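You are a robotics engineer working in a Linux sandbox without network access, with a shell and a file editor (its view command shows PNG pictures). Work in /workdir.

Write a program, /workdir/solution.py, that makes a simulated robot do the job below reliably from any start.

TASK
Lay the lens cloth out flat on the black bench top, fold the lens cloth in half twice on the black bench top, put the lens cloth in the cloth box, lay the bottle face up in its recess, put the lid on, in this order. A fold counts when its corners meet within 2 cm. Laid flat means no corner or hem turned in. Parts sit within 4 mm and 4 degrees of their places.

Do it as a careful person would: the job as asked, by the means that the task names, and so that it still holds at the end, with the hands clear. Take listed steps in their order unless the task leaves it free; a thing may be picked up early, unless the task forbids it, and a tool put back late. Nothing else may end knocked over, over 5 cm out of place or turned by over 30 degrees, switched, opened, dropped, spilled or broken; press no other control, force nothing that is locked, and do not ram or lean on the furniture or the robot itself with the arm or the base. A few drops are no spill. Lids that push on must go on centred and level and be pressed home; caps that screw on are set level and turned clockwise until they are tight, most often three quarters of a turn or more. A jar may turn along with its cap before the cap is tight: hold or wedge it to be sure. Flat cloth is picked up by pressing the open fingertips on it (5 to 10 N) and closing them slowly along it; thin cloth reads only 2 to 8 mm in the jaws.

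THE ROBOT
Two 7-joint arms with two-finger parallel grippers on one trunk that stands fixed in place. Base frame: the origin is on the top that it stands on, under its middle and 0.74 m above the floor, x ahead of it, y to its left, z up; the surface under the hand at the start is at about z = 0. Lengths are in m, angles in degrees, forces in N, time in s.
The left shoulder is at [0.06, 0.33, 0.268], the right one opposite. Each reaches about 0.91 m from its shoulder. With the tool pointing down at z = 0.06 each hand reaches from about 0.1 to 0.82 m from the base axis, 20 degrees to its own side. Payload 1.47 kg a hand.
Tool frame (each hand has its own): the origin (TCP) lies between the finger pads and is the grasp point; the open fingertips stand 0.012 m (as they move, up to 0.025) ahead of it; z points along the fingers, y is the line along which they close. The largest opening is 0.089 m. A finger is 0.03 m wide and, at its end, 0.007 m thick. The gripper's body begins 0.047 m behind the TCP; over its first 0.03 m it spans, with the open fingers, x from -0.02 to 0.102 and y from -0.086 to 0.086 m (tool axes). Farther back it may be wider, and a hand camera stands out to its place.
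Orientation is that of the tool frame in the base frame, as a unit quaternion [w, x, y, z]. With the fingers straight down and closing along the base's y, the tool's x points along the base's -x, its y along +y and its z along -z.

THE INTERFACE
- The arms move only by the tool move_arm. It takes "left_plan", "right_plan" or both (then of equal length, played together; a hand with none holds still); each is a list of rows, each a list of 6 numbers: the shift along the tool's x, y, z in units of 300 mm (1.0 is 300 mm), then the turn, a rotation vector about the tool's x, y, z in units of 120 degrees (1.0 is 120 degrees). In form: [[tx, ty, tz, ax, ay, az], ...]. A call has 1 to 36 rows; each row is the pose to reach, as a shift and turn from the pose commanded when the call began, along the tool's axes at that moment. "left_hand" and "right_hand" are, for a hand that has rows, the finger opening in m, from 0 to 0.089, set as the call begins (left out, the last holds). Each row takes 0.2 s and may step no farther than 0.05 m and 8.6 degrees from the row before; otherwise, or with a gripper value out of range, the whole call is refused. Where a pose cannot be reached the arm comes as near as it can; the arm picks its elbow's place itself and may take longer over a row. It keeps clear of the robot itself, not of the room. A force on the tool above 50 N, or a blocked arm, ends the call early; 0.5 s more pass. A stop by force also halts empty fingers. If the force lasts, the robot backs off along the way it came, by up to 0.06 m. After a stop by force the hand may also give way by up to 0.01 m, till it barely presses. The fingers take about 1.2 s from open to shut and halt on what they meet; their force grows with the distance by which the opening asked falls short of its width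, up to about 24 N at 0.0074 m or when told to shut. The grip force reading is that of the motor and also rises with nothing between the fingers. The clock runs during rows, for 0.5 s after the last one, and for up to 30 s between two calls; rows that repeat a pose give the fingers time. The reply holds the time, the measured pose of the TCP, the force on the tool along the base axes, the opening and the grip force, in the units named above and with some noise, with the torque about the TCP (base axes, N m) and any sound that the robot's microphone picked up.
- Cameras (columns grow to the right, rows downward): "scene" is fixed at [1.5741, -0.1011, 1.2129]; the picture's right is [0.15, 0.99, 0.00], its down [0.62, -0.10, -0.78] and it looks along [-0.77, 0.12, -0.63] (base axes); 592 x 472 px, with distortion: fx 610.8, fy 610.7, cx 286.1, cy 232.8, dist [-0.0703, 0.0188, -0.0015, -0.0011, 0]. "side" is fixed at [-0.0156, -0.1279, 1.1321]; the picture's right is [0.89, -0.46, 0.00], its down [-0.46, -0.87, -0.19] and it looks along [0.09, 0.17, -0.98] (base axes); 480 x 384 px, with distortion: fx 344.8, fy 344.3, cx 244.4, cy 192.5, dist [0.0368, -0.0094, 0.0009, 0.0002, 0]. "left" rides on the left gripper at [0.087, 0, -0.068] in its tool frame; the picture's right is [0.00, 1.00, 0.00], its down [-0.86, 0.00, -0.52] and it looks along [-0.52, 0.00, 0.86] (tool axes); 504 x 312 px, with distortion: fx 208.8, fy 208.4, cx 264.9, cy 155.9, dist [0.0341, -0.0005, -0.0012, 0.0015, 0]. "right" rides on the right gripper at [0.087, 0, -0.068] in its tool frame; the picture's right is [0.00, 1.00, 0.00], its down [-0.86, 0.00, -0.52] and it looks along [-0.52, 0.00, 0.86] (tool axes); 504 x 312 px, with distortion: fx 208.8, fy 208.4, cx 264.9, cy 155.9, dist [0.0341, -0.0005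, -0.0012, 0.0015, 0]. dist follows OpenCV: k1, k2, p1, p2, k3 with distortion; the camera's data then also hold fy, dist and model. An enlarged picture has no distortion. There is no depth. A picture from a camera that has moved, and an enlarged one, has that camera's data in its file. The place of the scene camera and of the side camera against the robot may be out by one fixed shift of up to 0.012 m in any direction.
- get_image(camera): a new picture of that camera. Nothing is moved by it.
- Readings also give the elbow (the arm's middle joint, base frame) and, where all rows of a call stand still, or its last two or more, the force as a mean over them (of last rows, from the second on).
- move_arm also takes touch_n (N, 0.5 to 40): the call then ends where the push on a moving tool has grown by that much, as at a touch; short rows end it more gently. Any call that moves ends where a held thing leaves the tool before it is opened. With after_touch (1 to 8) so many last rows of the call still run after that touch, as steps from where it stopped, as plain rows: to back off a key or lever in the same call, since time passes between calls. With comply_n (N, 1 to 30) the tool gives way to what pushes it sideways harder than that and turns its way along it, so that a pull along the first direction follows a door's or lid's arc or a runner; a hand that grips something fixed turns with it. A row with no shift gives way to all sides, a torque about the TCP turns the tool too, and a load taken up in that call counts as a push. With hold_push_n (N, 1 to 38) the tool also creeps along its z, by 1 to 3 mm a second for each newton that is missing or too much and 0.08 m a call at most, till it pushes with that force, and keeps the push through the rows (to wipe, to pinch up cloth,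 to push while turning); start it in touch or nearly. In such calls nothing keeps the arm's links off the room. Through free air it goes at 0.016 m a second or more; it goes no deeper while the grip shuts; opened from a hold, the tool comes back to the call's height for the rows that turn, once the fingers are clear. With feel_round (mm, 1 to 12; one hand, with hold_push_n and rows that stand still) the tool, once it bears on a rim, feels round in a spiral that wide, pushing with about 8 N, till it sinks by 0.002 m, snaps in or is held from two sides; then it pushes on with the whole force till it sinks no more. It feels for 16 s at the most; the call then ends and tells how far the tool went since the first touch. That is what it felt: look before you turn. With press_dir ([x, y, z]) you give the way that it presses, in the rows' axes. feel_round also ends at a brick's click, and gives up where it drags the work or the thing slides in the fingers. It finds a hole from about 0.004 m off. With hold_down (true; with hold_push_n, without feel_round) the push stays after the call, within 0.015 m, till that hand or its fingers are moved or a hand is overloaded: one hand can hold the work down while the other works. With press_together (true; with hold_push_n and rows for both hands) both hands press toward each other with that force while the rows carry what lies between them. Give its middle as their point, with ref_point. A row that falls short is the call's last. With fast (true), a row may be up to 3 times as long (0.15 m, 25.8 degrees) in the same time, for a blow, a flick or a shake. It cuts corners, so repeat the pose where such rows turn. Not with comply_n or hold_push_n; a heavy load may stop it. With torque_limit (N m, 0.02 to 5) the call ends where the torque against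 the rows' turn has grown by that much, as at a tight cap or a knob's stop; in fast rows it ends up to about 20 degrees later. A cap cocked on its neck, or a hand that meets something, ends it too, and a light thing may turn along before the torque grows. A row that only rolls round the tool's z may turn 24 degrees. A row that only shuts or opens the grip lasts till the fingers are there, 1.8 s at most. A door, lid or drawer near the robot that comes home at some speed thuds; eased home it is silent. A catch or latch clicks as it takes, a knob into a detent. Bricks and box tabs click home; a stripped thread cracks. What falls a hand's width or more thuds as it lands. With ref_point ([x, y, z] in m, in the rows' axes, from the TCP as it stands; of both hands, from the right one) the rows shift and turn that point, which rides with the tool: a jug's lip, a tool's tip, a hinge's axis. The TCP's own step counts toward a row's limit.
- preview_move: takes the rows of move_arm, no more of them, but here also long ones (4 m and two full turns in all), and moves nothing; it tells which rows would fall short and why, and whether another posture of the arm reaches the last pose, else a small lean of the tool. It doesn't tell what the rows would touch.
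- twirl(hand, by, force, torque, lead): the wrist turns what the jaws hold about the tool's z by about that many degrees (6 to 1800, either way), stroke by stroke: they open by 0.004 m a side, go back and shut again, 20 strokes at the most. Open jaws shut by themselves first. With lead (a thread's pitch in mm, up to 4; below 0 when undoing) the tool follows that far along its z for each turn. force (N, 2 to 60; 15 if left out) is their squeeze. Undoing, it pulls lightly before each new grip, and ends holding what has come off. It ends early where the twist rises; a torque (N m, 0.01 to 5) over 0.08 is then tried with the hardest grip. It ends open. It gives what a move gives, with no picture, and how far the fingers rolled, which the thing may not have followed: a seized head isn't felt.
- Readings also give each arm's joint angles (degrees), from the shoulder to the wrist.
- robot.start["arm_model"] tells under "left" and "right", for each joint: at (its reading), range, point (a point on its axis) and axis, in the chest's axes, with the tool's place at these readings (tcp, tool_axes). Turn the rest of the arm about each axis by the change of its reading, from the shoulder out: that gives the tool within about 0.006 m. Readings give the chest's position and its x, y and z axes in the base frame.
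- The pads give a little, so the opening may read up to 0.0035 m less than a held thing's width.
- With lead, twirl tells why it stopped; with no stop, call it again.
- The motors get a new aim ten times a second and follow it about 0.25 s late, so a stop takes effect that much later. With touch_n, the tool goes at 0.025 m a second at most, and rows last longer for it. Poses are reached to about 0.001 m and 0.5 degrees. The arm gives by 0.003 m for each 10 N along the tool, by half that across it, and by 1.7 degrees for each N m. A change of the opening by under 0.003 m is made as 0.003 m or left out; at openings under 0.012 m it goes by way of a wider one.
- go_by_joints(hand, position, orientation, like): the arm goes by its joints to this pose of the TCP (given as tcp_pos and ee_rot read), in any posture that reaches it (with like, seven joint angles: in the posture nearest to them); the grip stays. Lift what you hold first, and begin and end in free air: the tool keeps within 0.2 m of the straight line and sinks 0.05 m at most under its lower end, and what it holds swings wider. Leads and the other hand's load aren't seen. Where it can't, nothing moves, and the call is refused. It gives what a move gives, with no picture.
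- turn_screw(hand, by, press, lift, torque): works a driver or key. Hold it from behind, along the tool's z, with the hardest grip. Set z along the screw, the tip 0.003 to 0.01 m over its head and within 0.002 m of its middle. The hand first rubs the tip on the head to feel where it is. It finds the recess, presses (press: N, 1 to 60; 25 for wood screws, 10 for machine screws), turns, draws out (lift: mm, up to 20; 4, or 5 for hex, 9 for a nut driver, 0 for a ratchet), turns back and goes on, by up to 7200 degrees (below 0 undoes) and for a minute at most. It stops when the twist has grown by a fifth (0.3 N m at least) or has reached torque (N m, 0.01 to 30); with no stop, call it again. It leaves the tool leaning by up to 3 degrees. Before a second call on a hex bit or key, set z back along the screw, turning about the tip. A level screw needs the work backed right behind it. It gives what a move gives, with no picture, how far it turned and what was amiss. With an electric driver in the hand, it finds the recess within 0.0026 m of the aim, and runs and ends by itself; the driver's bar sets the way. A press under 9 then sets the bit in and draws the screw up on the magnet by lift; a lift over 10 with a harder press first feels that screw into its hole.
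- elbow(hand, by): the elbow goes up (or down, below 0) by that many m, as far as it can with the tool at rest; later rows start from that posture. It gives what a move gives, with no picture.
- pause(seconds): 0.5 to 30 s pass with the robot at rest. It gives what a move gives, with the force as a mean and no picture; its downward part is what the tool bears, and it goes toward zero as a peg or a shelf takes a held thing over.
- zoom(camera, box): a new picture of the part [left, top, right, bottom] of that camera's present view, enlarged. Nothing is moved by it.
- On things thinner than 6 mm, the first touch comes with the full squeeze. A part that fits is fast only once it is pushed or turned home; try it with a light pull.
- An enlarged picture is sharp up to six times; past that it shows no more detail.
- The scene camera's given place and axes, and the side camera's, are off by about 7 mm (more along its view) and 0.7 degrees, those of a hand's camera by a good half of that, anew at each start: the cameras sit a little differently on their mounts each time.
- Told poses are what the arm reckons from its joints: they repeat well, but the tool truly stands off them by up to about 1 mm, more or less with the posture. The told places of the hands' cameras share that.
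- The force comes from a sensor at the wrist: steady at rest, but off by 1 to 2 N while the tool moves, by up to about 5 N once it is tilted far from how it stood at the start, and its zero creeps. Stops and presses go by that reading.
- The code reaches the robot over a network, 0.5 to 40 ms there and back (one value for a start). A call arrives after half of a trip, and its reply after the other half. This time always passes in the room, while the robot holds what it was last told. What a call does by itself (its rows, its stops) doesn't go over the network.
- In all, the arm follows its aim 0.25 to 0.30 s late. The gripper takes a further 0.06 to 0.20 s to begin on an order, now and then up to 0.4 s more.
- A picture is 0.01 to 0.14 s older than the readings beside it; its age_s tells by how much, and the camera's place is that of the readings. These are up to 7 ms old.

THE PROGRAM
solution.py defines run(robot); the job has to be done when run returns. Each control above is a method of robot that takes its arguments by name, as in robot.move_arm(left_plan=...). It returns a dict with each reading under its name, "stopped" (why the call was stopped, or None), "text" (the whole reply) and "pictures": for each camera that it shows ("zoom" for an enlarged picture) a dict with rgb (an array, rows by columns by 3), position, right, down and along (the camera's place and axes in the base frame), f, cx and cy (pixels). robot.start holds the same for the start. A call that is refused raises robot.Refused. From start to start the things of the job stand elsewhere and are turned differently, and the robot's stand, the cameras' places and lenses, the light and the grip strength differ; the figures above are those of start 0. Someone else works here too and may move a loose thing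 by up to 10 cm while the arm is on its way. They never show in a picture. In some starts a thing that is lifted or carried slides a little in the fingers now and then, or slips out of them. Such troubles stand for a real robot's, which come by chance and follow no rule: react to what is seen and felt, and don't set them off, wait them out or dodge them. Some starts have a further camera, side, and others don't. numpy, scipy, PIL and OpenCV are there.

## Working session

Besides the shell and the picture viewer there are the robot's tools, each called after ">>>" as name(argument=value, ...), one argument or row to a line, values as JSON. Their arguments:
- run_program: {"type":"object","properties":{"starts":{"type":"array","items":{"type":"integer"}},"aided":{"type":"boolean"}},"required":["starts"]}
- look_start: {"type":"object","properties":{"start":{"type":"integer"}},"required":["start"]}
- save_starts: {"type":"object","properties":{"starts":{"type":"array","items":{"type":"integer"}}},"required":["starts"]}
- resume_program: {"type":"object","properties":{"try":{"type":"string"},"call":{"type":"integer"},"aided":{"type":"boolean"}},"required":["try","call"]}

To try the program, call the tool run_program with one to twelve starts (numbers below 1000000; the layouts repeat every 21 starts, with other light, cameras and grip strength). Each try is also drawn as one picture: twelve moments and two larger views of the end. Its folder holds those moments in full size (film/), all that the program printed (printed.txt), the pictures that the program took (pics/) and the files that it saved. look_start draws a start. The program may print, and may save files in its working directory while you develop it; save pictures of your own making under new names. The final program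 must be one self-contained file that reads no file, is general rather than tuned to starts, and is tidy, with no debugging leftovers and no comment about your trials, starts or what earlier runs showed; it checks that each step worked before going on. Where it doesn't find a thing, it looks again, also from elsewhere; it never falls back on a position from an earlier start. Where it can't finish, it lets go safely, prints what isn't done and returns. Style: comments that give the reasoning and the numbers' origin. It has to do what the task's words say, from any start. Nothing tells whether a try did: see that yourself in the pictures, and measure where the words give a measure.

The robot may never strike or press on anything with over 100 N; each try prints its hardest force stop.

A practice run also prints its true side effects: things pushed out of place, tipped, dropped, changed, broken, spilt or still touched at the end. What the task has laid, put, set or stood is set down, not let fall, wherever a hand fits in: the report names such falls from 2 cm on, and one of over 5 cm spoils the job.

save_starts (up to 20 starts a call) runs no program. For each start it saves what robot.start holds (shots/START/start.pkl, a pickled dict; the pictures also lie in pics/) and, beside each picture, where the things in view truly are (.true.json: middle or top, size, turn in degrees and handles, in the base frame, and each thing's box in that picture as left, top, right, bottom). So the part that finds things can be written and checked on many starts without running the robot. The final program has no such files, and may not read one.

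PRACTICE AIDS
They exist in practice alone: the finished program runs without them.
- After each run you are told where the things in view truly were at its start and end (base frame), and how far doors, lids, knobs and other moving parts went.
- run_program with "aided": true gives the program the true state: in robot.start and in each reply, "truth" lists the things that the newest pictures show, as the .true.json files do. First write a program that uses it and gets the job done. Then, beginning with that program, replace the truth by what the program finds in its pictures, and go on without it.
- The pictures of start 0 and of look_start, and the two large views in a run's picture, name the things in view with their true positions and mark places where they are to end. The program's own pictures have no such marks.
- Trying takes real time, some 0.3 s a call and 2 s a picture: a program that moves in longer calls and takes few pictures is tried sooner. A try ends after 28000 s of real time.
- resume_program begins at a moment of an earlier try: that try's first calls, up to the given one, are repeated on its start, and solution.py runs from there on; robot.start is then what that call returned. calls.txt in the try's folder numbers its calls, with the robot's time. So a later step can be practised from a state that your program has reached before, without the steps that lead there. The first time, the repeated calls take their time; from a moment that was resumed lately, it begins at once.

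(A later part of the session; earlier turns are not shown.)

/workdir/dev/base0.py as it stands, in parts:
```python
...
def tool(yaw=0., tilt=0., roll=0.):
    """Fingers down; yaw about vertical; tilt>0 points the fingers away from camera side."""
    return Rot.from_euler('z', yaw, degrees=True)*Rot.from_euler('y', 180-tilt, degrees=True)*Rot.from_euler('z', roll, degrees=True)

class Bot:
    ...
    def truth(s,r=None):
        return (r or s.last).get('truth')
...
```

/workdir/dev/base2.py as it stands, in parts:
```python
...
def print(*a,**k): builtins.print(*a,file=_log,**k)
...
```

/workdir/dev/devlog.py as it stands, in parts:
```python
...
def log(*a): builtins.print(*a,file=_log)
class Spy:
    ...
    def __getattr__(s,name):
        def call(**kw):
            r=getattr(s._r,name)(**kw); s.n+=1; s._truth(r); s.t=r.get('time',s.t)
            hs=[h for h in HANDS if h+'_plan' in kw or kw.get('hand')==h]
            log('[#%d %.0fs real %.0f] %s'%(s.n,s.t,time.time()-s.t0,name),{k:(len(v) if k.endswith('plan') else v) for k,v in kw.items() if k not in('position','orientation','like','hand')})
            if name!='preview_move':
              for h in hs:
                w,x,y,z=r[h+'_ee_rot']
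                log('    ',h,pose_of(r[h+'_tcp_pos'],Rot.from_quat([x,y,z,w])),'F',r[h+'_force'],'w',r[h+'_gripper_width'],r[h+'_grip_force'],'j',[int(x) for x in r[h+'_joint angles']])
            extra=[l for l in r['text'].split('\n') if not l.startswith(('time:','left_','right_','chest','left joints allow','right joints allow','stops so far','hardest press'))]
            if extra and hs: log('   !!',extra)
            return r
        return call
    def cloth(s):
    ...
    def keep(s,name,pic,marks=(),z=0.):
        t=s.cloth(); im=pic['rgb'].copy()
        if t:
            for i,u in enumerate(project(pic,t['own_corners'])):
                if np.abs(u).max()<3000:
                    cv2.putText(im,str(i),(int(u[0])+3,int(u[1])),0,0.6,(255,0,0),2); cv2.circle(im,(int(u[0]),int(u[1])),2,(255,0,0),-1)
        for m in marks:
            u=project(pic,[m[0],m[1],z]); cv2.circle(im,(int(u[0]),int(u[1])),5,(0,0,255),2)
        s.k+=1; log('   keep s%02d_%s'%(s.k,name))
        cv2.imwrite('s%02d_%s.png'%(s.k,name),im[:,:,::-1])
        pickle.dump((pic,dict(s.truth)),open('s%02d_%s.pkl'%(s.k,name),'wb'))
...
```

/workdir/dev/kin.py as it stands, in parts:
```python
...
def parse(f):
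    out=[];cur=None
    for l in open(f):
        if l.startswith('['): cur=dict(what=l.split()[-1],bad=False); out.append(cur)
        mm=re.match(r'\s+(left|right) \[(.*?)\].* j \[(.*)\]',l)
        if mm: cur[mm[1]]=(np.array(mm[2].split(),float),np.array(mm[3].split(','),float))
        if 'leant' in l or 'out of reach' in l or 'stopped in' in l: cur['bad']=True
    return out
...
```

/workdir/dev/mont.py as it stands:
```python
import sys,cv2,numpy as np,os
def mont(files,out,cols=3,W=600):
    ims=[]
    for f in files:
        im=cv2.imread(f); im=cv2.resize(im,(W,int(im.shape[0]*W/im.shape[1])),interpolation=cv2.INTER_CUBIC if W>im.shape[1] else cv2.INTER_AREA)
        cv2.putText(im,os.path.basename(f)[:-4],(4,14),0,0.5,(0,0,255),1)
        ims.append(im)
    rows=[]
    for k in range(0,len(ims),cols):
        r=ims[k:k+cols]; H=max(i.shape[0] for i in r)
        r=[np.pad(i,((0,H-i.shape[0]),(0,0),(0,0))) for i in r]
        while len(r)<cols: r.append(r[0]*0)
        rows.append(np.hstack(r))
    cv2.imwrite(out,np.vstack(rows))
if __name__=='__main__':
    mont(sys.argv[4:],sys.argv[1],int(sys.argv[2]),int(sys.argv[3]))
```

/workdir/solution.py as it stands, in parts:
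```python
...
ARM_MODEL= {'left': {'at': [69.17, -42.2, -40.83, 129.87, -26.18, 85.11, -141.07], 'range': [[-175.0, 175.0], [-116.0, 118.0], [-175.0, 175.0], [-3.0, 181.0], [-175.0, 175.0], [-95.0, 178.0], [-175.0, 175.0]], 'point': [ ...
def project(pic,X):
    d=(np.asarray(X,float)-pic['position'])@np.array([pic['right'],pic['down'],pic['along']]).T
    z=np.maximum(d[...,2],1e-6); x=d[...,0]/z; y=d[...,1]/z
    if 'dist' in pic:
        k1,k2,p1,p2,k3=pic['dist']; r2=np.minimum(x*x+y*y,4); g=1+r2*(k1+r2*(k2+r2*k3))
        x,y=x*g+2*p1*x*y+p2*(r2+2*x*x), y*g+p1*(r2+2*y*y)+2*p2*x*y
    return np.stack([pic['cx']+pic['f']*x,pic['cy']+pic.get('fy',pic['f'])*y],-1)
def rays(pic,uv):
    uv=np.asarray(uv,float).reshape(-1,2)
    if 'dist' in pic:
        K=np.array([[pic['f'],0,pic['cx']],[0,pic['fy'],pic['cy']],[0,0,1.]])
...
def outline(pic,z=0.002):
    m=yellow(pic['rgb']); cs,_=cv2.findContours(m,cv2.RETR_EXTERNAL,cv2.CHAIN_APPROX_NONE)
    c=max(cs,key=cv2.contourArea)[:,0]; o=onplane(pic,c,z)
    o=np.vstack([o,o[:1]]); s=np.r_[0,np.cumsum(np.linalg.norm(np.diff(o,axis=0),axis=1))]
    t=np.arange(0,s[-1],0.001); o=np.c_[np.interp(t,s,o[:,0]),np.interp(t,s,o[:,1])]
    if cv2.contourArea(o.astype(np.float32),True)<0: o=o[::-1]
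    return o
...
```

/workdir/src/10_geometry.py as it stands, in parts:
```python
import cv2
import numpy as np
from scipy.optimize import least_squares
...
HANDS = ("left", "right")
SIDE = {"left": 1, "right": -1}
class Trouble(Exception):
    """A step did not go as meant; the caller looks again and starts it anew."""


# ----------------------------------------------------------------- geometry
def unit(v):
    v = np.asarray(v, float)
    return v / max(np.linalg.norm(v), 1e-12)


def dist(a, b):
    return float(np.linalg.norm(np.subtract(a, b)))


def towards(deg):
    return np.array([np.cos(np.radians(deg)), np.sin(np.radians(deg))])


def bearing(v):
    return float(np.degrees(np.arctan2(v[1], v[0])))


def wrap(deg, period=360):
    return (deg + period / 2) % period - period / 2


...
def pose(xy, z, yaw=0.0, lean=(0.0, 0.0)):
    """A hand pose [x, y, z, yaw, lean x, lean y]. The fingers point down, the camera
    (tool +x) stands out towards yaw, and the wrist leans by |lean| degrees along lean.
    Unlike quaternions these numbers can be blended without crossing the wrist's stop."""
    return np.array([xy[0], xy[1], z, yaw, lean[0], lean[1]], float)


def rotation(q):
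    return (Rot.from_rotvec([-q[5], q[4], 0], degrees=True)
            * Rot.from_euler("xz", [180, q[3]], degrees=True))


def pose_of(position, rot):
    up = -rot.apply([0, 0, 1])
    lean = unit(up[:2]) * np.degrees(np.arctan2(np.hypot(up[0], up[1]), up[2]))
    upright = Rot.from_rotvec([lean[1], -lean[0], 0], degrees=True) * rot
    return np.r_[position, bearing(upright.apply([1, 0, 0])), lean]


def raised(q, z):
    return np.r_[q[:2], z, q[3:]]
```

View /tmp/m.png

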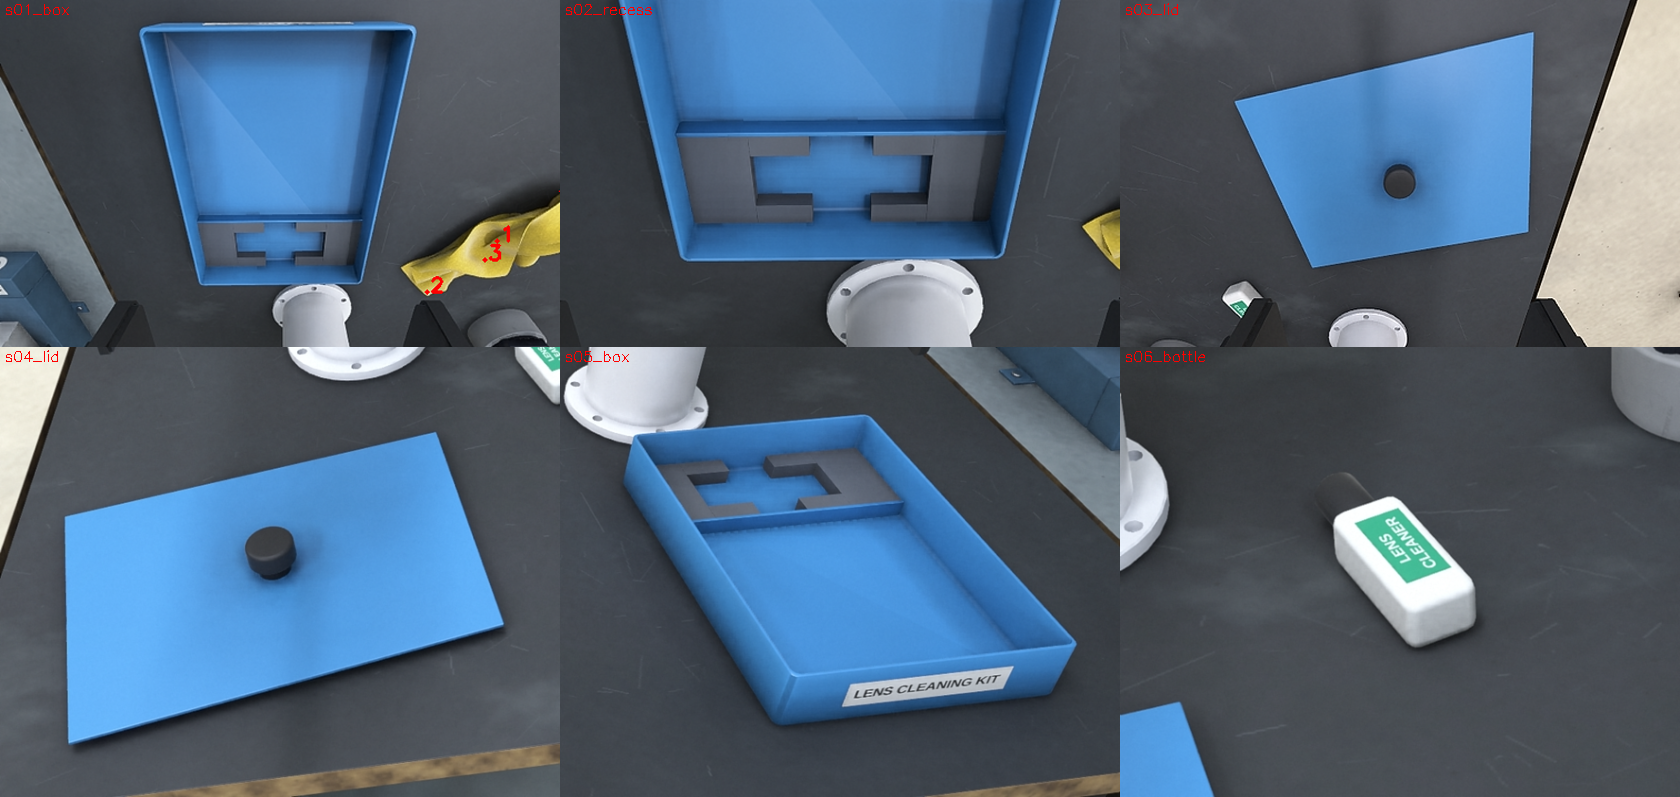

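```bash
cd /workdir && cat > src/20_arm.py <<'E'
# --------------------------------------------------------------------- arms
# The wall stands right behind the bench, whose back edge is at x = -0.18; the robot's
# pole stands on the origin.
WALL_X = -0.17
POLE_RADIUS = 0.04
ARM_GAP = 0.012
# The hand as balls (x, y, z, radius in the tool frame): fingers, linkage, body, wrist, camera.
HAND_BALLS = np.array([[0, 0, 0, .03], [0, .04, -.055, .035], [0, -.04, -.055, .035],
                       [0, 0, -.10, .058], [0, 0, -.17, .048], [0, 0, -.247, .052],
                       [.087, 0, -.068, .028]])
CAMERA = np.array([0.087, 0, -0.068])
# How far the upper arm may lean back, in degrees. The first that clears the wall is used.
BACK_LIMITS = (30, 22, 14, 6)
LEANS = np.array([(x, y) for x in range(-44, 45, 2) for y in range(-44, 45, 2) if np.hypot(x, y) <= 44], float)


class Arm:
    """One arm's kinematics. The controller keeps the arms neither off the wall nor safely
    off each other, so every move is played through on this model first."""

    def __init__(self, hand, model, chest):
        self.hand = hand
        self.at = np.array(model["at"])
        self.limits = np.array(model["range"])
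        self.points = np.array(model["point"]) + chest
        self.axes = np.array([unit(a) for a in model["axis"]])
        self.tcp = np.array(model["tcp"]) + chest
        self.tool = np.array(model["tool_axes"]).T
        self.shoulder = self.points[0]
        self.upper = dist(self.points[3], self.points[1])
        self.fore = dist(self.points[4], self.points[3])
        self.hand_length = (self.tcp - self.points[5]) @ self.tool[:, 2]
        self.wrist_offset = dist(self.tcp - self.hand_length * self.tool[:, 2], self.points[5])
        # the elbow joint sits beside the upper arm's axis, by this angle
        self.elbow_skew = np.degrees(np.arctan2(dist(self.points[3], self.points[2]),
                                                dist(self.points[2], self.points[1])))

    def forward(self, joints):
        turns = Rot.from_rotvec(self.axes * np.radians(joints - self.at)[:, None]).as_matrix()
        rot, shift, points, axes = np.eye(3), np.zeros(3), [], []
        for point, axis, turn in zip(self.points, self.axes, turns):
            points.append(rot @ point + shift)
            axes.append(rot @ axis)
            shift = shift + rot @ (point - turn @ point)
            rot = rot @ turn
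        return rot @ self.tcp + shift, rot @ self.tool, np.array(points), np.array(axes)

    def follow(self, joints, q):
        """The joints after a short step to q: the controller takes the least joint motion."""
        goal = rotation(q).as_matrix()
        for _ in range(3):
            tcp, rot, points, axes = self.forward(joints)
            miss = np.r_[q[:3] - tcp, Rot.from_matrix(goal @ rot.T).as_rotvec()]
            jac = np.vstack([np.cross(axes, tcp - points).T, axes.T])
            joints = joints + np.degrees(jac.T @ np.linalg.solve(jac @ jac.T + 1e-5 * np.eye(6), miss))
        return joints

    def posture(self, q, swing=None):
        """The joints for q with the elbow up and the wrist unwound. The shoulder is turned
        to the bearing swing, or else faces the hand."""
        swing = self.heading(q) if swing is None else swing
        joints = np.array([-SIDE[self.hand] * swing, -10, 0, 115, 0, 70, 0])
        tcp, rot = self.forward(joints)[:2]
        start, goal = pose_of(tcp, Rot.from_matrix(rot)), np.r_[q[:3], self.yaw_near(q, q[3]), q[4:]]
        start[3] = self.yaw_near(start, start[3])
        for t in np.linspace(0.2, 1, 5):
            joints = self.follow(joints, start + (goal - start) * t)
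        return joints

    def balls(self, joints):
        tcp, rot, points, _ = self.forward(joints)
        top, elbow, wrist = points[2], points[3], points[4]
        arm = ([np.r_[self.shoulder - [0, 0, z], .07] for z in (0, .08, .16, .24)]
               + [np.r_[self.shoulder + (top - self.shoulder) * t, .06] for t in (.33, .67, 1)]
               + [np.r_[elbow + (wrist - elbow) * t, .06] for t in (0, .25, .5, .75, 1)])
        return np.vstack([arm, np.c_[tcp + HAND_BALLS[:, :3] @ rot.T, HAND_BALLS[:, 3]]])

    def room(self, joints):
        """The arm's gap to the wall and the pole."""
        balls = self.balls(joints)
        return (np.minimum(balls[:, 0] - WALL_X, np.hypot(balls[:, 0], balls[:, 1]) - POLE_RADIUS) - balls[:, 3]).min()

    def heading(self, xy):
        return bearing(np.asarray(xy)[:2] - self.shoulder[:2])

    def radius(self, xy):
        return dist(np.asarray(xy)[:2], self.shoulder[:2])

    def yaw_near(self, xy, yaw, period=360):
        """The wrist is at mid-range with the camera pointing away from the shoulder."""
        return self.heading(xy) + wrap(yaw - self.heading(xy), period)

    def strain(self, tcp, leans, back_limit=BACK_LIMITS[0]):
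        """How far the arm is from an easy posture with each of these leans (0: easy): it must
        be neither stretched, nor folded shut (the elbow's stop is at a span of 0.118), nor
        lean far back."""
        up = tilts(leans).apply([0, 0, 1])
        flange = tcp + self.hand_length * up - self.shoulder
        out = flange * [1, 1, 0]
        across = out - np.sum(up * out, axis=1)[:, None] * up
        wrist = flange - self.wrist_offset * across / np.linalg.norm(across, axis=1)[:, None]
        span = np.linalg.norm(wrist, axis=1)
        ahead = np.sum(wrist * out, axis=1) / np.linalg.norm(out, axis=1)
        opening = np.arccos(np.clip((self.upper ** 2 + span ** 2 - self.fore ** 2) / (2 * self.upper * span), -1, 1))
        back = np.degrees(np.arctan2(wrist[:, 2], ahead) + opening) - 90 + self.elbow_skew
        return (np.maximum(span - (self.upper + self.fore - 0.022), 0) + np.maximum(0.135 - span, 0)
                + np.maximum(back - back_limit, 0) * 0.005)

    def eased(self, q, back_limit=BACK_LIMITS[0]):
        """q with the least further lean, to or from the shoulder, that makes it an easy pose."""
        extra = np.array(sorted(np.arange(-50, 50.5, 0.5), key=abs))
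        leans = q[4:] + extra[:, None] * towards(self.heading(q))
        return np.r_[q[:4], leans[np.argmin(self.strain(q[:3], leans, back_limit))]]

    def grasp(self, xy, z, yaw):
        """An easy pose for closing the fingers there. If the hand has to lean, it does so mainly
        about the line of closing, so that both fingertips stay at one height."""
        cost = np.hypot(LEANS @ towards(yaw), 5 * LEANS @ towards(yaw + 90))
        lean = LEANS[np.argmin(cost + 1e5 * self.strain(np.r_[xy, z], LEANS))]
        return pose(xy, z, self.yaw_near(xy, yaw), lean)

    def viewpoint(self, xy, height, yaw):
        """An easy pose whose camera, at that height, looks at xy as steeply as may be. The
        fingers fill the picture's lower part, so xy is put 12 degrees above its middle:
        19 degrees off the tool's axis."""
        rots = tilts(LEANS) * rotation(pose(xy, 0, yaw))
        rays = rots.apply([-np.sin(np.radians(19)), 0, np.cos(np.radians(19))])
        tcps = np.r_[xy, 0] + rays * height / rays[:, 2:] - rots.apply(CAMERA)
        best = np.argmin(rays[:, 2] + 100 * self.strain(tcps, LEANS, BACK_LIMITS[1]))
        return np.r_[tcps[best], yaw, LEANS[best]]


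class Arms:
    """Checked motion of both arms."""

    def __init__(self, robot):
        self.robot = robot
        self.now = robot.start
        chest = np.array(robot.start["chest position"])
        self.arm = {h: Arm(h, robot.start["arm_model"][h], chest) for h in HANDS}

    def frame(self, hand):
        w, x, y, z = self.now[hand + "_ee_rot"]
        return np.array(self.now[hand + "_tcp_pos"]), Rot.from_quat([x, y, z, w])

    def at(self, hand):
        q = pose_of(*self.frame(hand))
        q[3] = self.arm[hand].yaw_near(q, q[3])
        return q

    def joints(self, hand):
        return np.array(self.now[hand + "_joint angles"], float)

    def opening(self, hand):
        return self.now[hand + "_gripper_width"]

    def _rows(self, ways, step, turn, back_limit):
        """Poses, one per row, along the straight ways of one or both hands, in step."""
        fine = {h: [self.at(h)] for h in ways}
        for leg in zip(*ways.values()):
            goals = {h: np.r_[q[:3], self.arm[h].yaw_near(q, q[3]), q[4:]] for h, q in zip(ways, leg)}
            starts = {h: fine[h][-1] for h in ways}
            count = max(max(dist(goals[h][:3], starts[h][:3]) / step, dist(goals[h][3:], starts[h][3:]) / turn)
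                        for h in ways)
            count = max(1, int(np.ceil(count)))
            for h in ways:
                fine[h] += [starts[h] + (goals[h] - starts[h]) * (i + 1) / count for i in range(count)]
        if back_limit is None:
            return {h: fine[h][1:] for h in ways}
        fine = {h: fine[h][:1] + [self.arm[h].eased(q, back_limit) for q in fine[h][1:]] for h in ways}
        rows = {h: [] for h in ways}
        for i in range(1, len(next(iter(fine.values())))):
            parts = max(1, int(np.ceil(max(dist(fine[h][i][3:], fine[h][i - 1][3:]) for h in ways) / turn - 1e-6)))
            for h in ways:
                rows[h] += [fine[h][i - 1] + (fine[h][i] - fine[h][i - 1]) * (k + 1) / parts for k in range(parts)]
        return rows

    def gap(self, joints):
        """The gap between the arms."""
        a, b = (self.arm[h].balls(joints[h]) for h in HANDS)
        return (np.linalg.norm(a[:, None, :3] - b[None, :, :3], axis=2) - a[:, None, 3] - b[None, :, 3]).min()

    def _objection(self, rows):
        """What speaks against these rows, or None. A move out of a tight place is fine as long
        as it makes nothing worse."""
        joints = {h: self.joints(h) for h in HANDS}
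        least_gap = min(ARM_GAP, self.gap(joints) - 0.002)
        least_room = {h: min(0, self.arm[h].room(joints[h]) - 0.003) for h in rows}
        for row in zip(*rows.values()):
            for h, q in zip(rows, row):
                arm = self.arm[h]
                joints[h] = arm.follow(joints[h], q)
                if (joints[h] < arm.limits[:, 0] - 3).any() or (joints[h] > arm.limits[:, 1] + 3).any():
                    return f"the {h} arm cannot reach that way"
                if arm.room(joints[h]) < least_room[h]:
                    return f"the {h} arm would meet the wall or the pole"
            if self.gap(joints) < least_gap:
                return "the arms would meet"
        return None

    def _play(self, rows, options):
        plans = {}
        for h in rows:
            origin, rot = self.frame(h)
            plans[h + "_plan"] = [[*(rot.inv().apply(q[:3] - origin) / 0.3),
                                   *((rot.inv() * rotation(q)).as_rotvec(degrees=True) / 120)] for q in rows[h]]
        self.now = self.robot.move_arm(**plans, **options)
        stopped = self.now["stopped"]
        if stopped and "held thing" in stopped:
            raise Slip(stopped)
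        if stopped and "as much as was asked" not in stopped:
            raise Trouble(stopped)
        if not stopped and "out of reach" in self.now["text"]:
            for h in rows:
                if dist(self.at(h)[:3], rows[h][-1][:3]) > 0.008:
                    raise Trouble(f"the {h} hand fell short of its goal")
        return bool(stopped)

    def move(self, ways, grip=None, step=0.045, fast=False, exact=False, rest=0, **options):
        """Moves the hands through their waypoints ({hand: pose or list of poses}).
        exact: no lean is added to spare the arm. rest: so many further rows stand still at the
        end. Returns whether a touch that was asked for ended the move."""
        ways = {h: np.atleast_2d(way) for h, way in ways.items()}
        # a row may step 0.05 m and 8.6 degrees, a fast row three times that
        step, turn = (0.10, 20) if fast else (step, 7.5)
        for back_limit in (None,) if exact else BACK_LIMITS:
            rows = self._rows(ways, step, turn, back_limit)
            objection = self._objection(rows)
            if objection is None:
                break
        else:
            raise Trouble(objection)
        rows = {h: r + r[-1:] * rest for h, r in rows.items()}
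        if fast:
            options["fast"] = True
        if grip is not None:
            options.update({h + "_hand": grip for h in ways})
        for first in range(0, len(next(iter(rows.values()))), 36):
            if self._play({h: r[first:first + 36] for h, r in rows.items()}, options):
                return True
        return False

    def grip(self, hands, opening, **options):
        self.move({h: self.at(h) for h in hands}, grip=opening, exact=True, **options)

    def rise(self, hands, z, **options):
        self.move({h: raised(self.at(h), max(z, self.at(h)[2])) for h in hands}, **options)

    def unwind(self, hand, q, swing=None):
        """Goes to q by the joints, which undoes the drift of the elbow and the wrist."""
        x, y, z, w = rotation(q).as_quat()
        self.now = self.robot.go_by_joints(hand=hand, position=list(q[:3]), orientation=[w, x, y, z],
                                           like=list(self.arm[hand].posture(q, swing)))


E
python3 - <<'E'
s=open('/workdir/src/10_geometry.py').read()
s=s.replace('''def rotation(q):
    return (Rot.from_rotvec([-q[5], q[4], 0], degrees=True)
            * Rot.from_euler("xz", [180, q[3]], degrees=True))
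''','''def tilts(leans):
    """The rotation that makes an upright hand lean so; for one lean or an array of them."""
    return Rot.from_rotvec(leans @ np.array([[0, 1, 0], [-1, 0, 0]]), degrees=True)


def rotation(q):
    return tilts(q[4:]) * Rot.from_euler("xz", [180, q[3]], degrees=True)
''')
s=s.replace("upright = Rot.from_rotvec([lean[1], -lean[0], 0], degrees=True) * rot","upright = tilts(-lean) * rot")
s=s.replace('''starts it anew."""
''','''starts it anew."""


class Slip(Trouble):
    """A held thing has left the fingers."""
''')
s=s.replace("import cv2\n","import copy\n\nimport cv2\n")
open('/workdir/src/10_geometry.py','w').write(s)
E
cat > src/30_sight.py <<'E'
# -------------------------------------------------------------------- sight
# The colour tests compare channels with each other, so they hold in any light.
def is_yellow(r, g, b):
    return (np.minimum(r, g) - b > 0.3 * np.maximum(r, g) + 6) & (g > 0.68 * r) & (g < 1.25 * r)


def is_blue(r, g, b):
    return (b - r > 0.36 * b + 5) & (b > 1.08 * g) & (g > r)


def is_green(r, g, b):
    return (g - r > 0.28 * g + 8) & (g > 1.04 * b)


class View:
    """An undistorted picture and the place it was taken from."""

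    def __init__(self, picture):
        self.rgb = cv2.GaussianBlur(picture["rgb"].astype(np.float32), (0, 0), 0.7)
        self.position = np.array(picture["position"])
        self.axes = np.array([picture["right"], picture["down"], picture["along"]])
        self.f, self.middle = picture["f"], np.array([picture["cx"], picture["cy"]])
        # where a thing's outline is not its own: along the frame, and at the fingers
        self.blind = np.ones(self.rgb.shape[:2], np.uint8)
        self.blind[3:-3, 3:-3] = 0

    def remounted(self, error):
        """This view with the camera shifted and turned (m, rad, along its own axes)."""
        view = copy.copy(self)
        view.position = self.position + error[:3] @ self.axes
        view.axes = Rot.from_rotvec(error[3:]).as_matrix().T @ self.axes
        return view

    def pixels(self, points):
        rays = (np.asarray(points) - self.position) @ self.axes.T
        return self.middle + self.f * rays[..., :2] / np.maximum(rays[..., 2:], 1e-3)

    def on_plane(self, pixels, z):
        rays = np.c_[(pixels - self.middle) / self.f, np.ones(len(pixels))] @ self.axes
        return self.position[:2] + rays[:, :2] * (z - self.position[2]) / np.minimum(rays[:, 2:], -0.05)

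    def mask(self, colour):
        return colour(*np.moveaxis(self.rgb, 2, 0)).astype(np.uint8)

    def blobs(self, colour, z):
        """The patches of that colour on the bench, largest first: (area, outline in pixels,
        which of these pixels are truly its edge). Neighbours' tables begin beyond reach."""
        found = []
        for contour in cv2.findContours(self.mask(colour), cv2.RETR_EXTERNAL, cv2.CHAIN_APPROX_NONE)[0]:
            edge = contour[:, 0]
            if len(edge) >= 12:
                area = cv2.contourArea(self.on_plane(edge, z).astype(np.float32))
                found.append((area, edge, self.blind[edge[:, 1], edge[:, 0]] == 0))
        return sorted(found, key=lambda blob: -blob[0])

    def sample(self, frame, along, across, z):
        """The colours on a grid of points given in a thing's frame (x, y, yaw)."""
        u, v = np.meshgrid(along, across, indexing="ij")
        xy = frame[:2] + u[..., None] * towards(frame[2]) + v[..., None] * towards(frame[2] + 90)
        pixels = self.pixels(np.dstack([xy, np.full(u.shape, z)])).astype(np.float32)
        return cv2.remap(self.rgb, pixels[..., 0], pixels[..., 1], cv2.INTER_LINEAR, borderMode=cv2.BORDER_REPLICATE)


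def outside(points, frame, length, width, rounding=0.0):
    """How far points lie outside a rectangle with that frame (x, y, yaw); below 0 inside."""
    local = np.abs((points - frame[:2]) @ np.c_[towards(frame[2]), towards(frame[2] + 90)])
    over = local - np.array([length, width]) / 2 + rounding
    return np.linalg.norm(np.maximum(over, 0), axis=1) + np.minimum(over.max(axis=1), 0) - rounding


class Block:
    """A thing whose coloured part is an upright rectangular block. Its frame is (x, y, yaw),
    with yaw along its length."""

    def __init__(self, name, colour, length, width, bottom, top, rounding=0.0):
        self.name, self.colour = name, colour
        self.length, self.width, self.bottom, self.top, self.rounding = length, width, bottom, top, rounding

    def misses(self, view, edge, frame, lift=0.0):
        """By how much the rays through these edge pixels miss the block's outline."""
        return np.min([outside(view.on_plane(edge, z + lift), frame, self.length, self.width, self.rounding)
                       for z in np.linspace(self.bottom, self.top, 3)], axis=0)

    def fit(self, view, edge, lift=0.0):
        """The frame that fits these edge pixels best, and the share of them that agree."""
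        middle, (a, b), yaw = cv2.minAreaRect(view.on_plane(edge, self.top + lift).astype(np.float32))
        fits = []
        for turn in (0, 90):
            frame = np.r_[middle, yaw + turn]
            for scale in (0.01, 0.001):
                fit = least_squares(lambda f: self.misses(view, edge, f, lift), frame,
                                    loss="cauchy", f_scale=scale, x_scale=[0.001, 0.001, 0.5])
                frame = fit.x
            fits.append(fit)
        fit = min(fits, key=lambda f: f.cost)
        return fit.x, np.mean(np.abs(fit.fun) < 0.03 * self.width + 0.001)


# Sizes as measured on the kit. The lid's plate stands on a low lip.
BOX = Block("box", is_blue, 0.28, 0.21, 0.0, 0.05, 0.005)
LID = Block("lid", is_blue, 0.284, 0.214, 0.005, 0.008)


class Eyes:
    """Takes pictures with the hands' cameras and corrects for how these truly sit."""

    def __init__(self, arms):
        self.arms = arms
        self.lens = {h: arms.robot.start["pictures"].get(h) or arms.robot.get_image(camera=h)["pictures"][h]
                     for h in HANDS}
        self.error = {h: np.zeros(6) for h in HANDS}

    def snap(self, hand, point=None, radius=None):
        """A picture, enlarged to the ball of that radius round the point if one is given."""
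        lens = self.lens[hand]
        size = np.array(lens["rgb"].shape[1::-1])
        tcp, rot = self.arms.frame(hand)
        box = np.r_[0, 0, size]
        if point is not None:
            ray = CAMERA_AXES @ (rot.inv().apply(point - tcp) - CAMERA)
            middle = np.clip([lens["cx"], lens["cy"]] + lens["f"] * ray[:2] / ray[2], 0, size)
            half = max(lens["f"] * radius / ray[2], 20)
            box = np.r_[np.maximum(middle - half, 0), np.minimum(middle + half, size)]
        view = View(self.arms.robot.zoom(camera=hand, box=[int(v) for v in box])["pictures"]["zoom"])
        view = view.remounted(self.error[hand])
        gap = self.arms.opening(hand) / 2
        tip = 0.028 - 0.28 * gap  # the fingers draw back as they open
        for side in (-1, 1):
            corners = [[x, side * (gap + y), z] for x in (-0.019, 0.019)
                       for y, z in ((-0.004, tip), (0.012, tip), (-0.004, -0.04), (0.04, -0.04))]
            hull = cv2.convexHull(view.pixels(tcp + rot.apply(corners)).astype(np.int32))
            cv2.fillConvexPoly(view.blind, hull, 1)
        return view

    def look(self, hand, xy, height, radius=None, yaw=None, also=None):
        """Brings the hand's camera over xy, with the other hand moving as in also, and takes a picture."""
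        arm = self.arms.arm[hand]
        yaw = np.clip(arm.heading(xy), -60, 60) / 2 if yaw is None else yaw
        self.arms.move({hand: arm.viewpoint(xy, height, yaw)}, fast=True, grip=0.089, rest=1)
        return self.snap(hand, None if radius is None else np.r_[xy, 0], radius)

    def calibrate(self, hand, block, frame):
        """Each camera sits some 4 mm and half a degree off its told place. Seen from three
        sides, a block of known size shows by how much: only the true mount makes the views agree."""
        heading = np.clip(self.arms.arm[hand].heading(frame), -30, 30)
        self.error[hand] = np.zeros(6)
        sights = []
        for turn, height in ((-75, 0.33), (0, 0.28), (75, 0.33)):
            view = self.look(hand, frame[:2], height, 0.2, heading + turn)
            for area, edge, true in view.blobs(block.colour, block.top)[:3]:
                if outside(view.on_plane(edge, block.top).mean(axis=0)[None], frame, 0.1, 0.1)[0] < 0:
                    sights.append((view, edge[true][::3]))
                    break
        if len(sights) < 3:
            raise Trouble(f"the {block.name} was not seen from all sides")

        def misses(x):
            parts = [block.misses(view.remounted(x[:6]), edge, x[6:]) for view, edge in sights]
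            return np.concatenate(parts + [x[:3] * 0.2, x[3:6] * 0.1])

        x = np.r_[np.zeros(6), frame]
        for scale in (0.005, 0.0007):
            fit = least_squares(misses, x, loss="cauchy", f_scale=scale, x_scale=[.001] * 3 + [.003] * 3 + [.001, .001, .5])
            x = fit.x
        if np.mean(np.abs(fit.fun) < 0.002) < 0.8:
            raise Trouble(f"the views of the {block.name} disagree")
        self.error[hand] = x[:6]
        return x[6:]


E
sed -i 's/^CAMERA = np.array(\[0.087, 0, -0.068\])/CAMERA = np.array([0.087, 0, -0.068])  # the hand camera in the tool frame, and its right, down, along\nCAMERA_AXES = np.array([[0, 1, 0], [-0.857, 0, -0.516], [-0.516, 0, 0.857]])/' src/20_arm.py
python3 - <<'E'
s=open('/workdir/dev/devlog.py').read()
s=s.replace("""            if extra and hs: log('   !!',extra)
""","""            if extra and hs: log('   !!',extra)
            if name=='zoom': s.keep(kw['camera'],r['pictures']['zoom'])
""")
s=s.replace("s.k+=1; log('   keep s%02d_%s'%(s.k,name))","s.k=s.n").replace("s%02d_","s%03d_")
s+='''
def project(pic,X):
    d=(np.asarray(X,float)-pic['position'])@np.array([pic['right'],pic['down'],pic['along']]).T
    z=np.maximum(d[...,2],1e-6)
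    return np.stack([pic['cx']+pic['f']*d[...,0]/z,pic['cy']+pic['f']*d[...,1]/z],-1)
def run(robot):
    try: main(Spy(robot))
    except Exception as e:
        import traceback; log(traceback.format_exc()); builtins.print('EXC',repr(e)[:100])
'''
open('/workdir/dev/devlog.py','w').write(s)
E
cat > mk.sh <<'E'
#!/bin/bash
cat src/*.py > solution.py
[ -n "$1" ] && cat dev/devlog.py $1 >> solution.py
python3 -c "import ast;ast.parse(open('solution.py').read())"
E
cat > dev/exp4.py <<'E'
def main(r):
    A=Arms(r); E=Eyes(A)
    A.unwind('right',pose((0.40,-0.28),0.28,15),50)
    A.unwind('left',pose((0.42,0.45),0.24,0),-40)
    for h,B,n in (('left',BOX,'cloth box'),('right',LID,'box lid')):
        t=r.truth[n]
        v=E.look(h,np.array([0.3,0.35*SIDE[h]]),0.42)
        for area,edge,true in v.blobs(is_blue,B.top)[:3]:
            if area>0.01:
                f,q=B.fit(v,edge[true][::3]); log('BLOB',h,area,true.mean(),f,q)
                if dist(f[:2],t['centre'][:2])<0.05: F=f
        G=E.calibrate(h,B,F)
        print(n,t['centre'][:2],t['yaw'],'raw',F,'cal',G.round(4),'err mm',E.error[h][:3]*1000,'deg',np.degrees(E.error[h][3:]))
        r.keepv=pickle.dump(E.error,open('err.pkl','wb'))
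        if h=='left':
            E.look(h,G[:2]-[0.1,0],0.22,0.09,0)
            A.move({h:pose((0.42,0.45),0.24,0)},fast=True)
    b=r.truth['cleaner bottle']
    E.look('right',np.array(b['centre'][:2]),0.22,0.08)
E
./mk.sh dev/exp4.py
```

```text
(no output)
```

>>> run_program(
  starts=[5,2,0,10],
  aided=true,
)

```text
start 5: the program ran to its end; ended at 25 s after 21 calls; force stops 0; side effects: none; picture: runs/021_start5/film.png
truly, at the start (base frame, m): lens cloth middle [0.212, 0.088, 0.022], its own corners [[0.271, 0.034, 0.001], [0.192, 0.08, 0.001], [0.086, 0.146, 0.001], [0.159, 0.085, 0.005]], 20% lying open; black bench top top [0.165, 0.03, 0.0], turned 90.0 degrees; cloth box top [0.343, 0.38, 0.004], turned 90.0 degrees; cleaner bottle middle [0.127, -0.17, 0.014], turned -157.0 degrees; box lid middle [0.344, -0.381, 0.019], turned -168.0 degrees; cloth box middle [0.305, 0.38, 0.025], turned 90.0 degrees
truly, at the end (base frame, m): lens cloth middle [0.212, 0.088, 0.022], its own corners [[0.271, 0.034, 0.001], [0.192, 0.08, 0.001], [0.086, 0.146, 0.001], [0.159, 0.085, 0.005]], 20% lying open; black bench top top [0.165, 0.03, 0.0], turned 90.0 degrees; cloth box top [0.343, 0.38, 0.004], turned 90.0 degrees; cleaner bottle middle [0.127, -0.17, 0.014], turned -157.0 degrees; box lid middle [0.344, -0.381, 0.019], turned -168.0 degrees; cloth box middle [0.305, 0.38, 0.025], turned 90.0 degrees; red tape gun middle [0.301, -0.843, 0.029], turned -175.0 degrees
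cloth box [0.305, 0.38] 90.0 raw [  0.302   0.384 179.804] cal [  0.304   0.38  179.857] err mm [ 0.536 -0.732  5.411] deg [0.204 0.085 0.166]
box lid [0.344, -0.381] -168.0 raw [  0.338  -0.381 101.73 ] cal [ 0.342 -0.383 99.909] err mm [ 0.766 -1.952  1.665] deg [ 0.573 -0.378  1.724]
EXC Trouble('the right arm would meet the wall or the pole')

start 2: the program ran to its end; ended at 25 s after 21 calls; force stops 0; side effects: none; picture: runs/021_start2/film.png
truly, at the start (base frame, m): lens cloth middle [0.244, 0.02, 0.02], its own corners [[0.269, -0.047, 0.001], [0.246, 0.034, 0.001], [0.214, 0.162, 0.001], [0.307, 0.046, 0.001]], 20% lying open; black bench top top [0.165, 0.03, 0.0], turned 90.0 degrees; cloth box top [0.343, 0.38, 0.004], turned 90.0 degrees; cleaner bottle middle [0.023, -0.206, 0.014], turned -93.0 degrees; box lid middle [0.331, -0.409, 0.019], turned 87.0 degrees; cloth box middle [0.305, 0.38, 0.025], turned 90.0 degrees
truly, at the end (base frame, m): lens cloth middle [0.244, 0.02, 0.02], its own corners [[0.269, -0.047, 0.001], [0.246, 0.034, 0.001], [0.214, 0.162, 0.001], [0.307, 0.046, 0.001]], 20% lying open; black bench top top [0.165, 0.03, 0.0], turned 90.0 degrees; cloth box top [0.343, 0.38, 0.004], turned 90.0 degrees; cleaner bottle middle [0.023, -0.206, 0.014], turned -93.0 degrees; box lid middle [0.331, -0.409, 0.019], turned 87.0 degrees; cloth box middle [0.305, 0.38, 0.025], turned 90.0 degrees; red tape gun middle [0.301, -0.843, 0.029], turned -175.0 degrees; yellow lead plug middle [0.253, 0.764, 0.006], turned 90.0 degrees
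cloth box [0.305, 0.38] 90.0 raw [  0.305   0.378 179.549] cal [  0.305   0.38  179.761] err mm [-1.803  2.293 -6.363] deg [-0.101 -0.055  0.151]
box lid [0.331, -0.409] 87.0 raw [  0.335  -0.409 176.72 ] cal [  0.331  -0.408 174.356] err mm [ 0.561 -0.462  5.253] deg [ 0.024 -0.72   2.308]
EXC Trouble('the right arm would meet the wall or the pole')

start 0: the program ran to its end; ended at 17 s after 11 calls; force stops 0; side effects: none; picture: runs/021_start0/film.png
truly, at the start (base frame, m): lens cloth middle [0.198, 0.12, 0.018], its own corners [[0.213, 0.042, 0.001], [0.172, 0.126, 0.001], [0.149, 0.259, 0.001], [0.158, 0.145, 0.028]], 19% lying open; black bench top top [0.165, 0.13, 0.0], turned 90.0 degrees; cloth box top [0.343, 0.48, 0.004], turned 90.0 degrees; cleaner bottle middle [0.095, -0.173, 0.014], turned 38.0 degrees; box lid middle [0.348, -0.169, 0.019], turned 165.0 degrees; cloth box middle [0.305, 0.48, 0.025], turned 90.0 degrees
truly, at the end (base frame, m): lens cloth middle [0.198, 0.12, 0.018], its own corners [[0.213, 0.042, 0.001], [0.172, 0.126, 0.001], [0.149, 0.259, 0.001], [0.158, 0.145, 0.028]], 19% lying open; black bench top top [0.165, 0.13, 0.0], turned 90.0 degrees; cloth box top [0.343, 0.48, 0.004], turned 90.0 degrees; cleaner bottle middle [0.095, -0.173, 0.014], turned 38.0 degrees; box lid middle [0.348, -0.169, 0.019], turned 165.0 degrees; cloth box middle [0.305, 0.48, 0.025], turned 90.0 degrees; yellow lead plug middle [0.253, 0.864, 0.006], turned 90.0 degrees; yellow lead plug middle [0.253, 0.908, 0.006], turned 90.0 degrees; yellow test lead middle [0.373, 0.886, 0.003]
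cloth box [0.305, 0.48] 90.0 raw [  0.302   0.484 179.952] cal [  0.304   0.481 179.505] err mm [ 0.183 -2.325  7.499] deg [-0.122 -0.289  0.361]
EXC Trouble('stopped in row 13 (left hand): the arm was blocked (forearm on something outside); the comm

start 10: the program ran to its end; ended at 13 s after 10 calls; force stops 0; side effects: none; picture: runs/021_start10/film.png
truly, at the start (base frame, m): lens cloth middle [0.189, -0.127, 0.021], its own corners [[0.215, -0.195, 0.001], [0.161, -0.121, 0.001], [0.132, 0.012, 0.001], [0.191, -0.139, 0.07]], 20% lying open; black bench top top [0.165, -0.17, 0.0], turned 90.0 degrees; cloth box top [0.343, 0.18, 0.004], turned 90.0 degrees; cleaner bottle middle [-0.013, -0.487, 0.014], turned 101.0 degrees; box lid middle [0.288, -0.511, 0.019], turned 0.0 degrees; cloth box middle [0.305, 0.18, 0.025], turned 90.0 degrees; red tape gun middle [0.301, -1.043, 0.029], turned -175.0 degrees
truly, at the end (base frame, m): lens cloth middle [0.189, -0.127, 0.021], its own corners [[0.215, -0.195, 0.001], [0.161, -0.121, 0.001], [0.132, 0.012, 0.001], [0.191, -0.139, 0.07]], 20% lying open; black bench top top [0.165, -0.17, 0.0], turned 90.0 degrees; cloth box top [0.343, 0.18, 0.004], turned 90.0 degrees; cleaner bottle middle [-0.013, -0.487, 0.014], turned 101.0 degrees; box lid middle [0.288, -0.511, 0.019], turned 0.0 degrees; cloth box middle [0.305, 0.18, 0.025], turned 90.0 degrees
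cloth box [0.305, 0.18] 90.0 raw [0.303 0.176 0.184] cal [ 0.304  0.179 -0.045] err mm [-3.345 -0.312 -1.696] deg [-0.017  0.13   0.011]
EXC Trouble('the left arm would meet the wall or the pole')
```

```bash
cd /workdir && grep -v cloth runs/021_start0/log.txt | cut -c1-330 | head -30;  grep -v cloth runs/021_start10/log.txt | cut -c1-200 | head -24; grep -v cloth runs/021_start5/log.txt | cut -c1-200 | sed -n 22,44p; python3 dev/mont.py /tmp/m.png 4 420 runs/021_start5/s0*.png runs/021_start0/film/*11*
```

```text
[#1 3s real 2] go_by_joints {}
     right [ 0.4   -0.28   0.28  14.932 -0.    -0.   ] F [0.1, 0.0, -0.2] w 0.0888 0.0 j [31, -28, -18, 133, -9, 73, 2]
[#2 7s real 4] go_by_joints {}
     left [ 0.42   0.45   0.239 -0.115 -0.    -0.115] F [0.0, 0.3, 0.0] w 0.0888 0.1 j [12, -20, -27, 132, -10, 65, -9]
[#3 8s real 5] move_arm {'left_plan': 3, 'fast': True, 'left_hand': 0.089}
     left [0.389 0.404 0.36  2.413 3.732 7.994] F [0.1, 0.2, 0.0] w 0.0888 0.1 j [13, -24, -23, 116, -2, 91, -5]
[#4 8s real 6] zoom {'camera': 'left', 'box': [0, 0, 504, 312]}
BLOB left 0.06224062506391115 1.0 [  0.302   0.484 179.952] 1.0
BLOB left 0.0347672293243765 0.6909620991253644 [ 0.348 -0.183 75.021] 0.810126582278481
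BLOB left 0.012220458585667948 0.8235294117647058 [   0.096    0.702 -141.271] 0.30612244897959184
[#5 10s real 7] move_arm {'left_plan': 5, 'fast': True, 'left_hand': 0.089}
     left [  0.281   0.553   0.237 -44.869  -2.288  25.942] F [0.0, 0.1, -0.1] w 0.0888 0.1 j [14, -33, -60, 130, -7, 83, -80]
[#6 10s real 8] zoom {'camera': 'left', 'box': [111, 0, 369, 240]}
[#7 12s real 9] move_arm {'left_plan': 5, 'fast': True, 'left_hand': 0.089}
     left [ 0.339  0.507  0.223 29.966  6.194  3.913] F [0.0, 0.2, -0.3] w 0.0888 0.0 j [-3, -23, -25, 137, -9, 71, 6]
[#8 12s real 10] zoom {'camera': 'left', 'box': [128, 0, 401, 248]}
[#9 13s real 11] move_arm {'left_plan': 5, 'fast': True, 'left_hand': 0.089}
     left [  0.355   0.428   0.237 105.091  14.005 -18.14 ] F [0.1, -0.1, 0.0] w 0.0888 0.1 j [-10, -22, 5, 137, -17, 77, 105]
[#10 13s real 11] zoom {'camera': 'left', 'box': [137, 0, 392, 239]}
[#11 17s real 14] move_arm {'left_plan': 13, 'fast': True, 'left_hand': 0.089}
     left [  0.136   0.534   0.129   3.633 -19.582  32.072] F [0.0, 0.1, -0.2] w 0.0888 0.1 j [-27, -29, -61, 151, -1, 73, -74]
   !! ['the left forearm leant on something, up to 77 N', 'stopped in row 13 (left hand): the arm was blocked (forearm on something outside); the commanded pose is now the measured one']
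Traceback (most recent call last):
  File "solution.py", line 553, in run
    try: main(Spy(robot))
         ~~~~^^^^^^^^^^^^
  File "solution.py", line 571, in main
    E.look(h,G[:2]-[0.1,0],0.22,0.09,0)
    ~~~~~~^^^^^^^^^^^^^^^^^^^^^^^^^^^^^
  File "solution.py", line 471, in look
[#1 3s real 2] go_by_joints {}
     right [ 0.4   -0.28   0.28  14.818 -0.03   0.227] F [0.1, 0.0, 0.0] w 0.0889 0.1 j [31, -27, -18, 133, -9, 73, 2]
[#2 6s real 4] go_by_joints {}
     left [0.419 0.45  0.24  0.115 0.114 0.229] F [0.1, -0.1, -0.2] w 0.0889 0.1 j [12, -20, -28, 132, -10, 65, -9]
[#3 7s real 5] move_arm {'left_plan': 3, 'fast': True, 'left_hand': 0.089}
     left [0.389 0.403 0.36  2.069 3.873 7.87 ] F [0.2, -0.5, -0.5] w 0.0889 0.1 j [13, -24, -23, 116, -2, 91, -5]
[#4 7s real 6] zoom {'camera': 'left', 'box': [0, 0, 504, 312]}
BLOB left 0.062249105692097906 1.0 [0.303 0.176 0.184] 1.0
[#5 9s real 8] move_arm {'left_plan': 7, 'fast': True, 'left_hand': 0.089}
     left [   0.357    0.231    0.235 -104.998   13.963   17.982] F [0.3, -0.4, -0.4] w 0.0889 0.0 j [44, -27, -35, 137, 5, 74, -93]
[#6 9s real 8] zoom {'camera': 'left', 'box': [137, 0, 393, 239]}
[#7 11s real 9] move_arm {'left_plan': 5, 'fast': True, 'left_hand': 0.089}
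     left [  0.331   0.145   0.223 -29.715   4.113  -5.953] F [0.2, -0.2, 0.0] w 0.0889 0.1 j [35, -21, 0, 138, -2, 70, 7]
[#8 11s real 9] zoom {'camera': 'left', 'box': [127, 0, 402, 248]}
[#9 13s real 10] move_arm {'left_plan': 5, 'fast': True, 'left_hand': 0.089}
     left [  0.284   0.105   0.237  44.773  -8.249 -20.228] F [0.0, 0.5, 0.3] w 0.0889 0.0 j [25, -24, 28, 136, -7, 75, 98]
[#10 13s real 11] zoom {'camera': 'left', 'box': [137, 0, 392, 240]}
Traceback (most recent call last):
  File "solution.py", line 553, in run
    try: main(Spy(robot))
         ~~~~^^^^^^^^^^^^
  File "solution.py", line 571, in main
    E.look(h,G[:2]-[0.1,0],0.22,0.09,0)
    ~~~~~~^^^^^^^^^^^^^^^^^^^^^^^^^^^^^
[#13 18s real 16] move_arm {'left_plan': 3, 'fast': True}
     left [0.419 0.452 0.24  0.115 0.114 0.688] F [-0.1, 0.0, 0.1] w 0.0888 0.0 j [-10, -17, -8, 132, -2, 65, -17]
[#14 19s real 17] move_arm {'right_plan': 3, 'fast': True, 'right_hand': 0.089}
     right [ 0.389 -0.404  0.359 -2.298  4.081 -8.111] F [0.0, 0.1, -0.1] w 0.0888 0.1 j [22, -26, -30, 116, -5, 91, -2]
[#15 19s real 17] zoom {'camera': 'right', 'box': [0, 0, 504, 312]}
BLOB right 0.06274479996581239 1.0 [  0.338  -0.381 101.73 ] 1.0
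BLOB right 0.0198043630653002 0.6153846153846154 [ 0.26   0.38  -1.426] 0.75
[#16 21s real 19] move_arm {'right_plan': 6, 'fast': True, 'right_hand': 0.089}
     right [  0.366  -0.3     0.233 -85.604   5.774  24.073] F [0.2, 0.1, 0.1] w 0.0888 0.0 j [9, -22, 9, 138, -17, 77, 109]
[#17 21s real 19] zoom {'camera': 'right', 'box': [138, 0, 394, 238]}
[#18 23s real 21] move_arm {'right_plan': 6, 'fast': True, 'right_hand': 0.089}
     right [  0.376  -0.408   0.223 -10.358   6.243  -6.094] F [0.1, -0.1, -0.2] w 0.0888 0.0 j [18, -25, -30, 137, -8, 71, 4]
[#19 23s real 21] zoom {'camera': 'right', 'box': [127, 0, 401, 247]}
[#20 25s real 22] move_arm {'right_plan': 6, 'fast': True, 'right_hand': 0.089}
     right [  0.338  -0.464   0.235  64.399   5.699 -27.722] F [-0.1, 0.1, 0.0] w 0.0888 0.0 j [31, -33, -60, 131, -5, 83, -83]
[#21 25s real 23] zoom {'camera': 'right', 'box': [160, 0, 417, 240]}
Traceback (most recent call last):
  File "solution.py", line 553, in run
    try: main(Spy(robot))
         ~~~~^^^^^^^^^^^^
  File "solution.py", line 574, in main
    E.look('right',np.array(b['centre'][:2]),0.22,0.08)
    ~~~~~~^^^^^^^^^^^^^^^^^^^^^^^^^^^^^^^^^^^^^^^^^^^^^
```

```bash
cd /workdir && ls runs/021_start0/film runs/021_start0/pics; cat > /tmp/a.py <<'E'
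import pickle,numpy as np
exec(open('src/10_geometry.py').read()); exec(open('src/20_arm.py').read())
np.set_printoptions(precision=3,suppress=True)
s=pickle.load(open('shots/0/start.pkl','rb'))
a=Arm('left',s['arm_model']['left'],np.array(s['chest position']))
j=np.array([-27,-29,-61,151,-1,73,-74.])
print(a.forward(j)[2]); print(a.room(j))
E
python3 /tmp/a.py
```

```text
runs/021_start0/film:
00_0s.png
01_0s.png
02_7s.png
03_7s.png
04_7s.png
05_7s.png
06_13s.png
07_13s.png
08_13s.png
09_13s.png
10_17s.png
11_17s.png

runs/021_start0/pics:
000_left.json
000_left.png
000_right.json
000_right.png
000_scene.json
000_scene.png
000_side.json
000_side.png
005_zoom.json
005_zoom.png
007_zoom.json
007_zoom.png
009_zoom.json
009_zoom.png
012_zoom.json
012_zoom.png
[[ 0.06   0.33   0.268]
 [ 0.06   0.33   0.268]
 [-0.066  0.265  0.524]
 [-0.068  0.317  0.537]
 [ 0.041  0.601  0.362]
 [ 0.041  0.601  0.362]
 [ 0.093  0.616  0.252]]
0.04247497268337705
```

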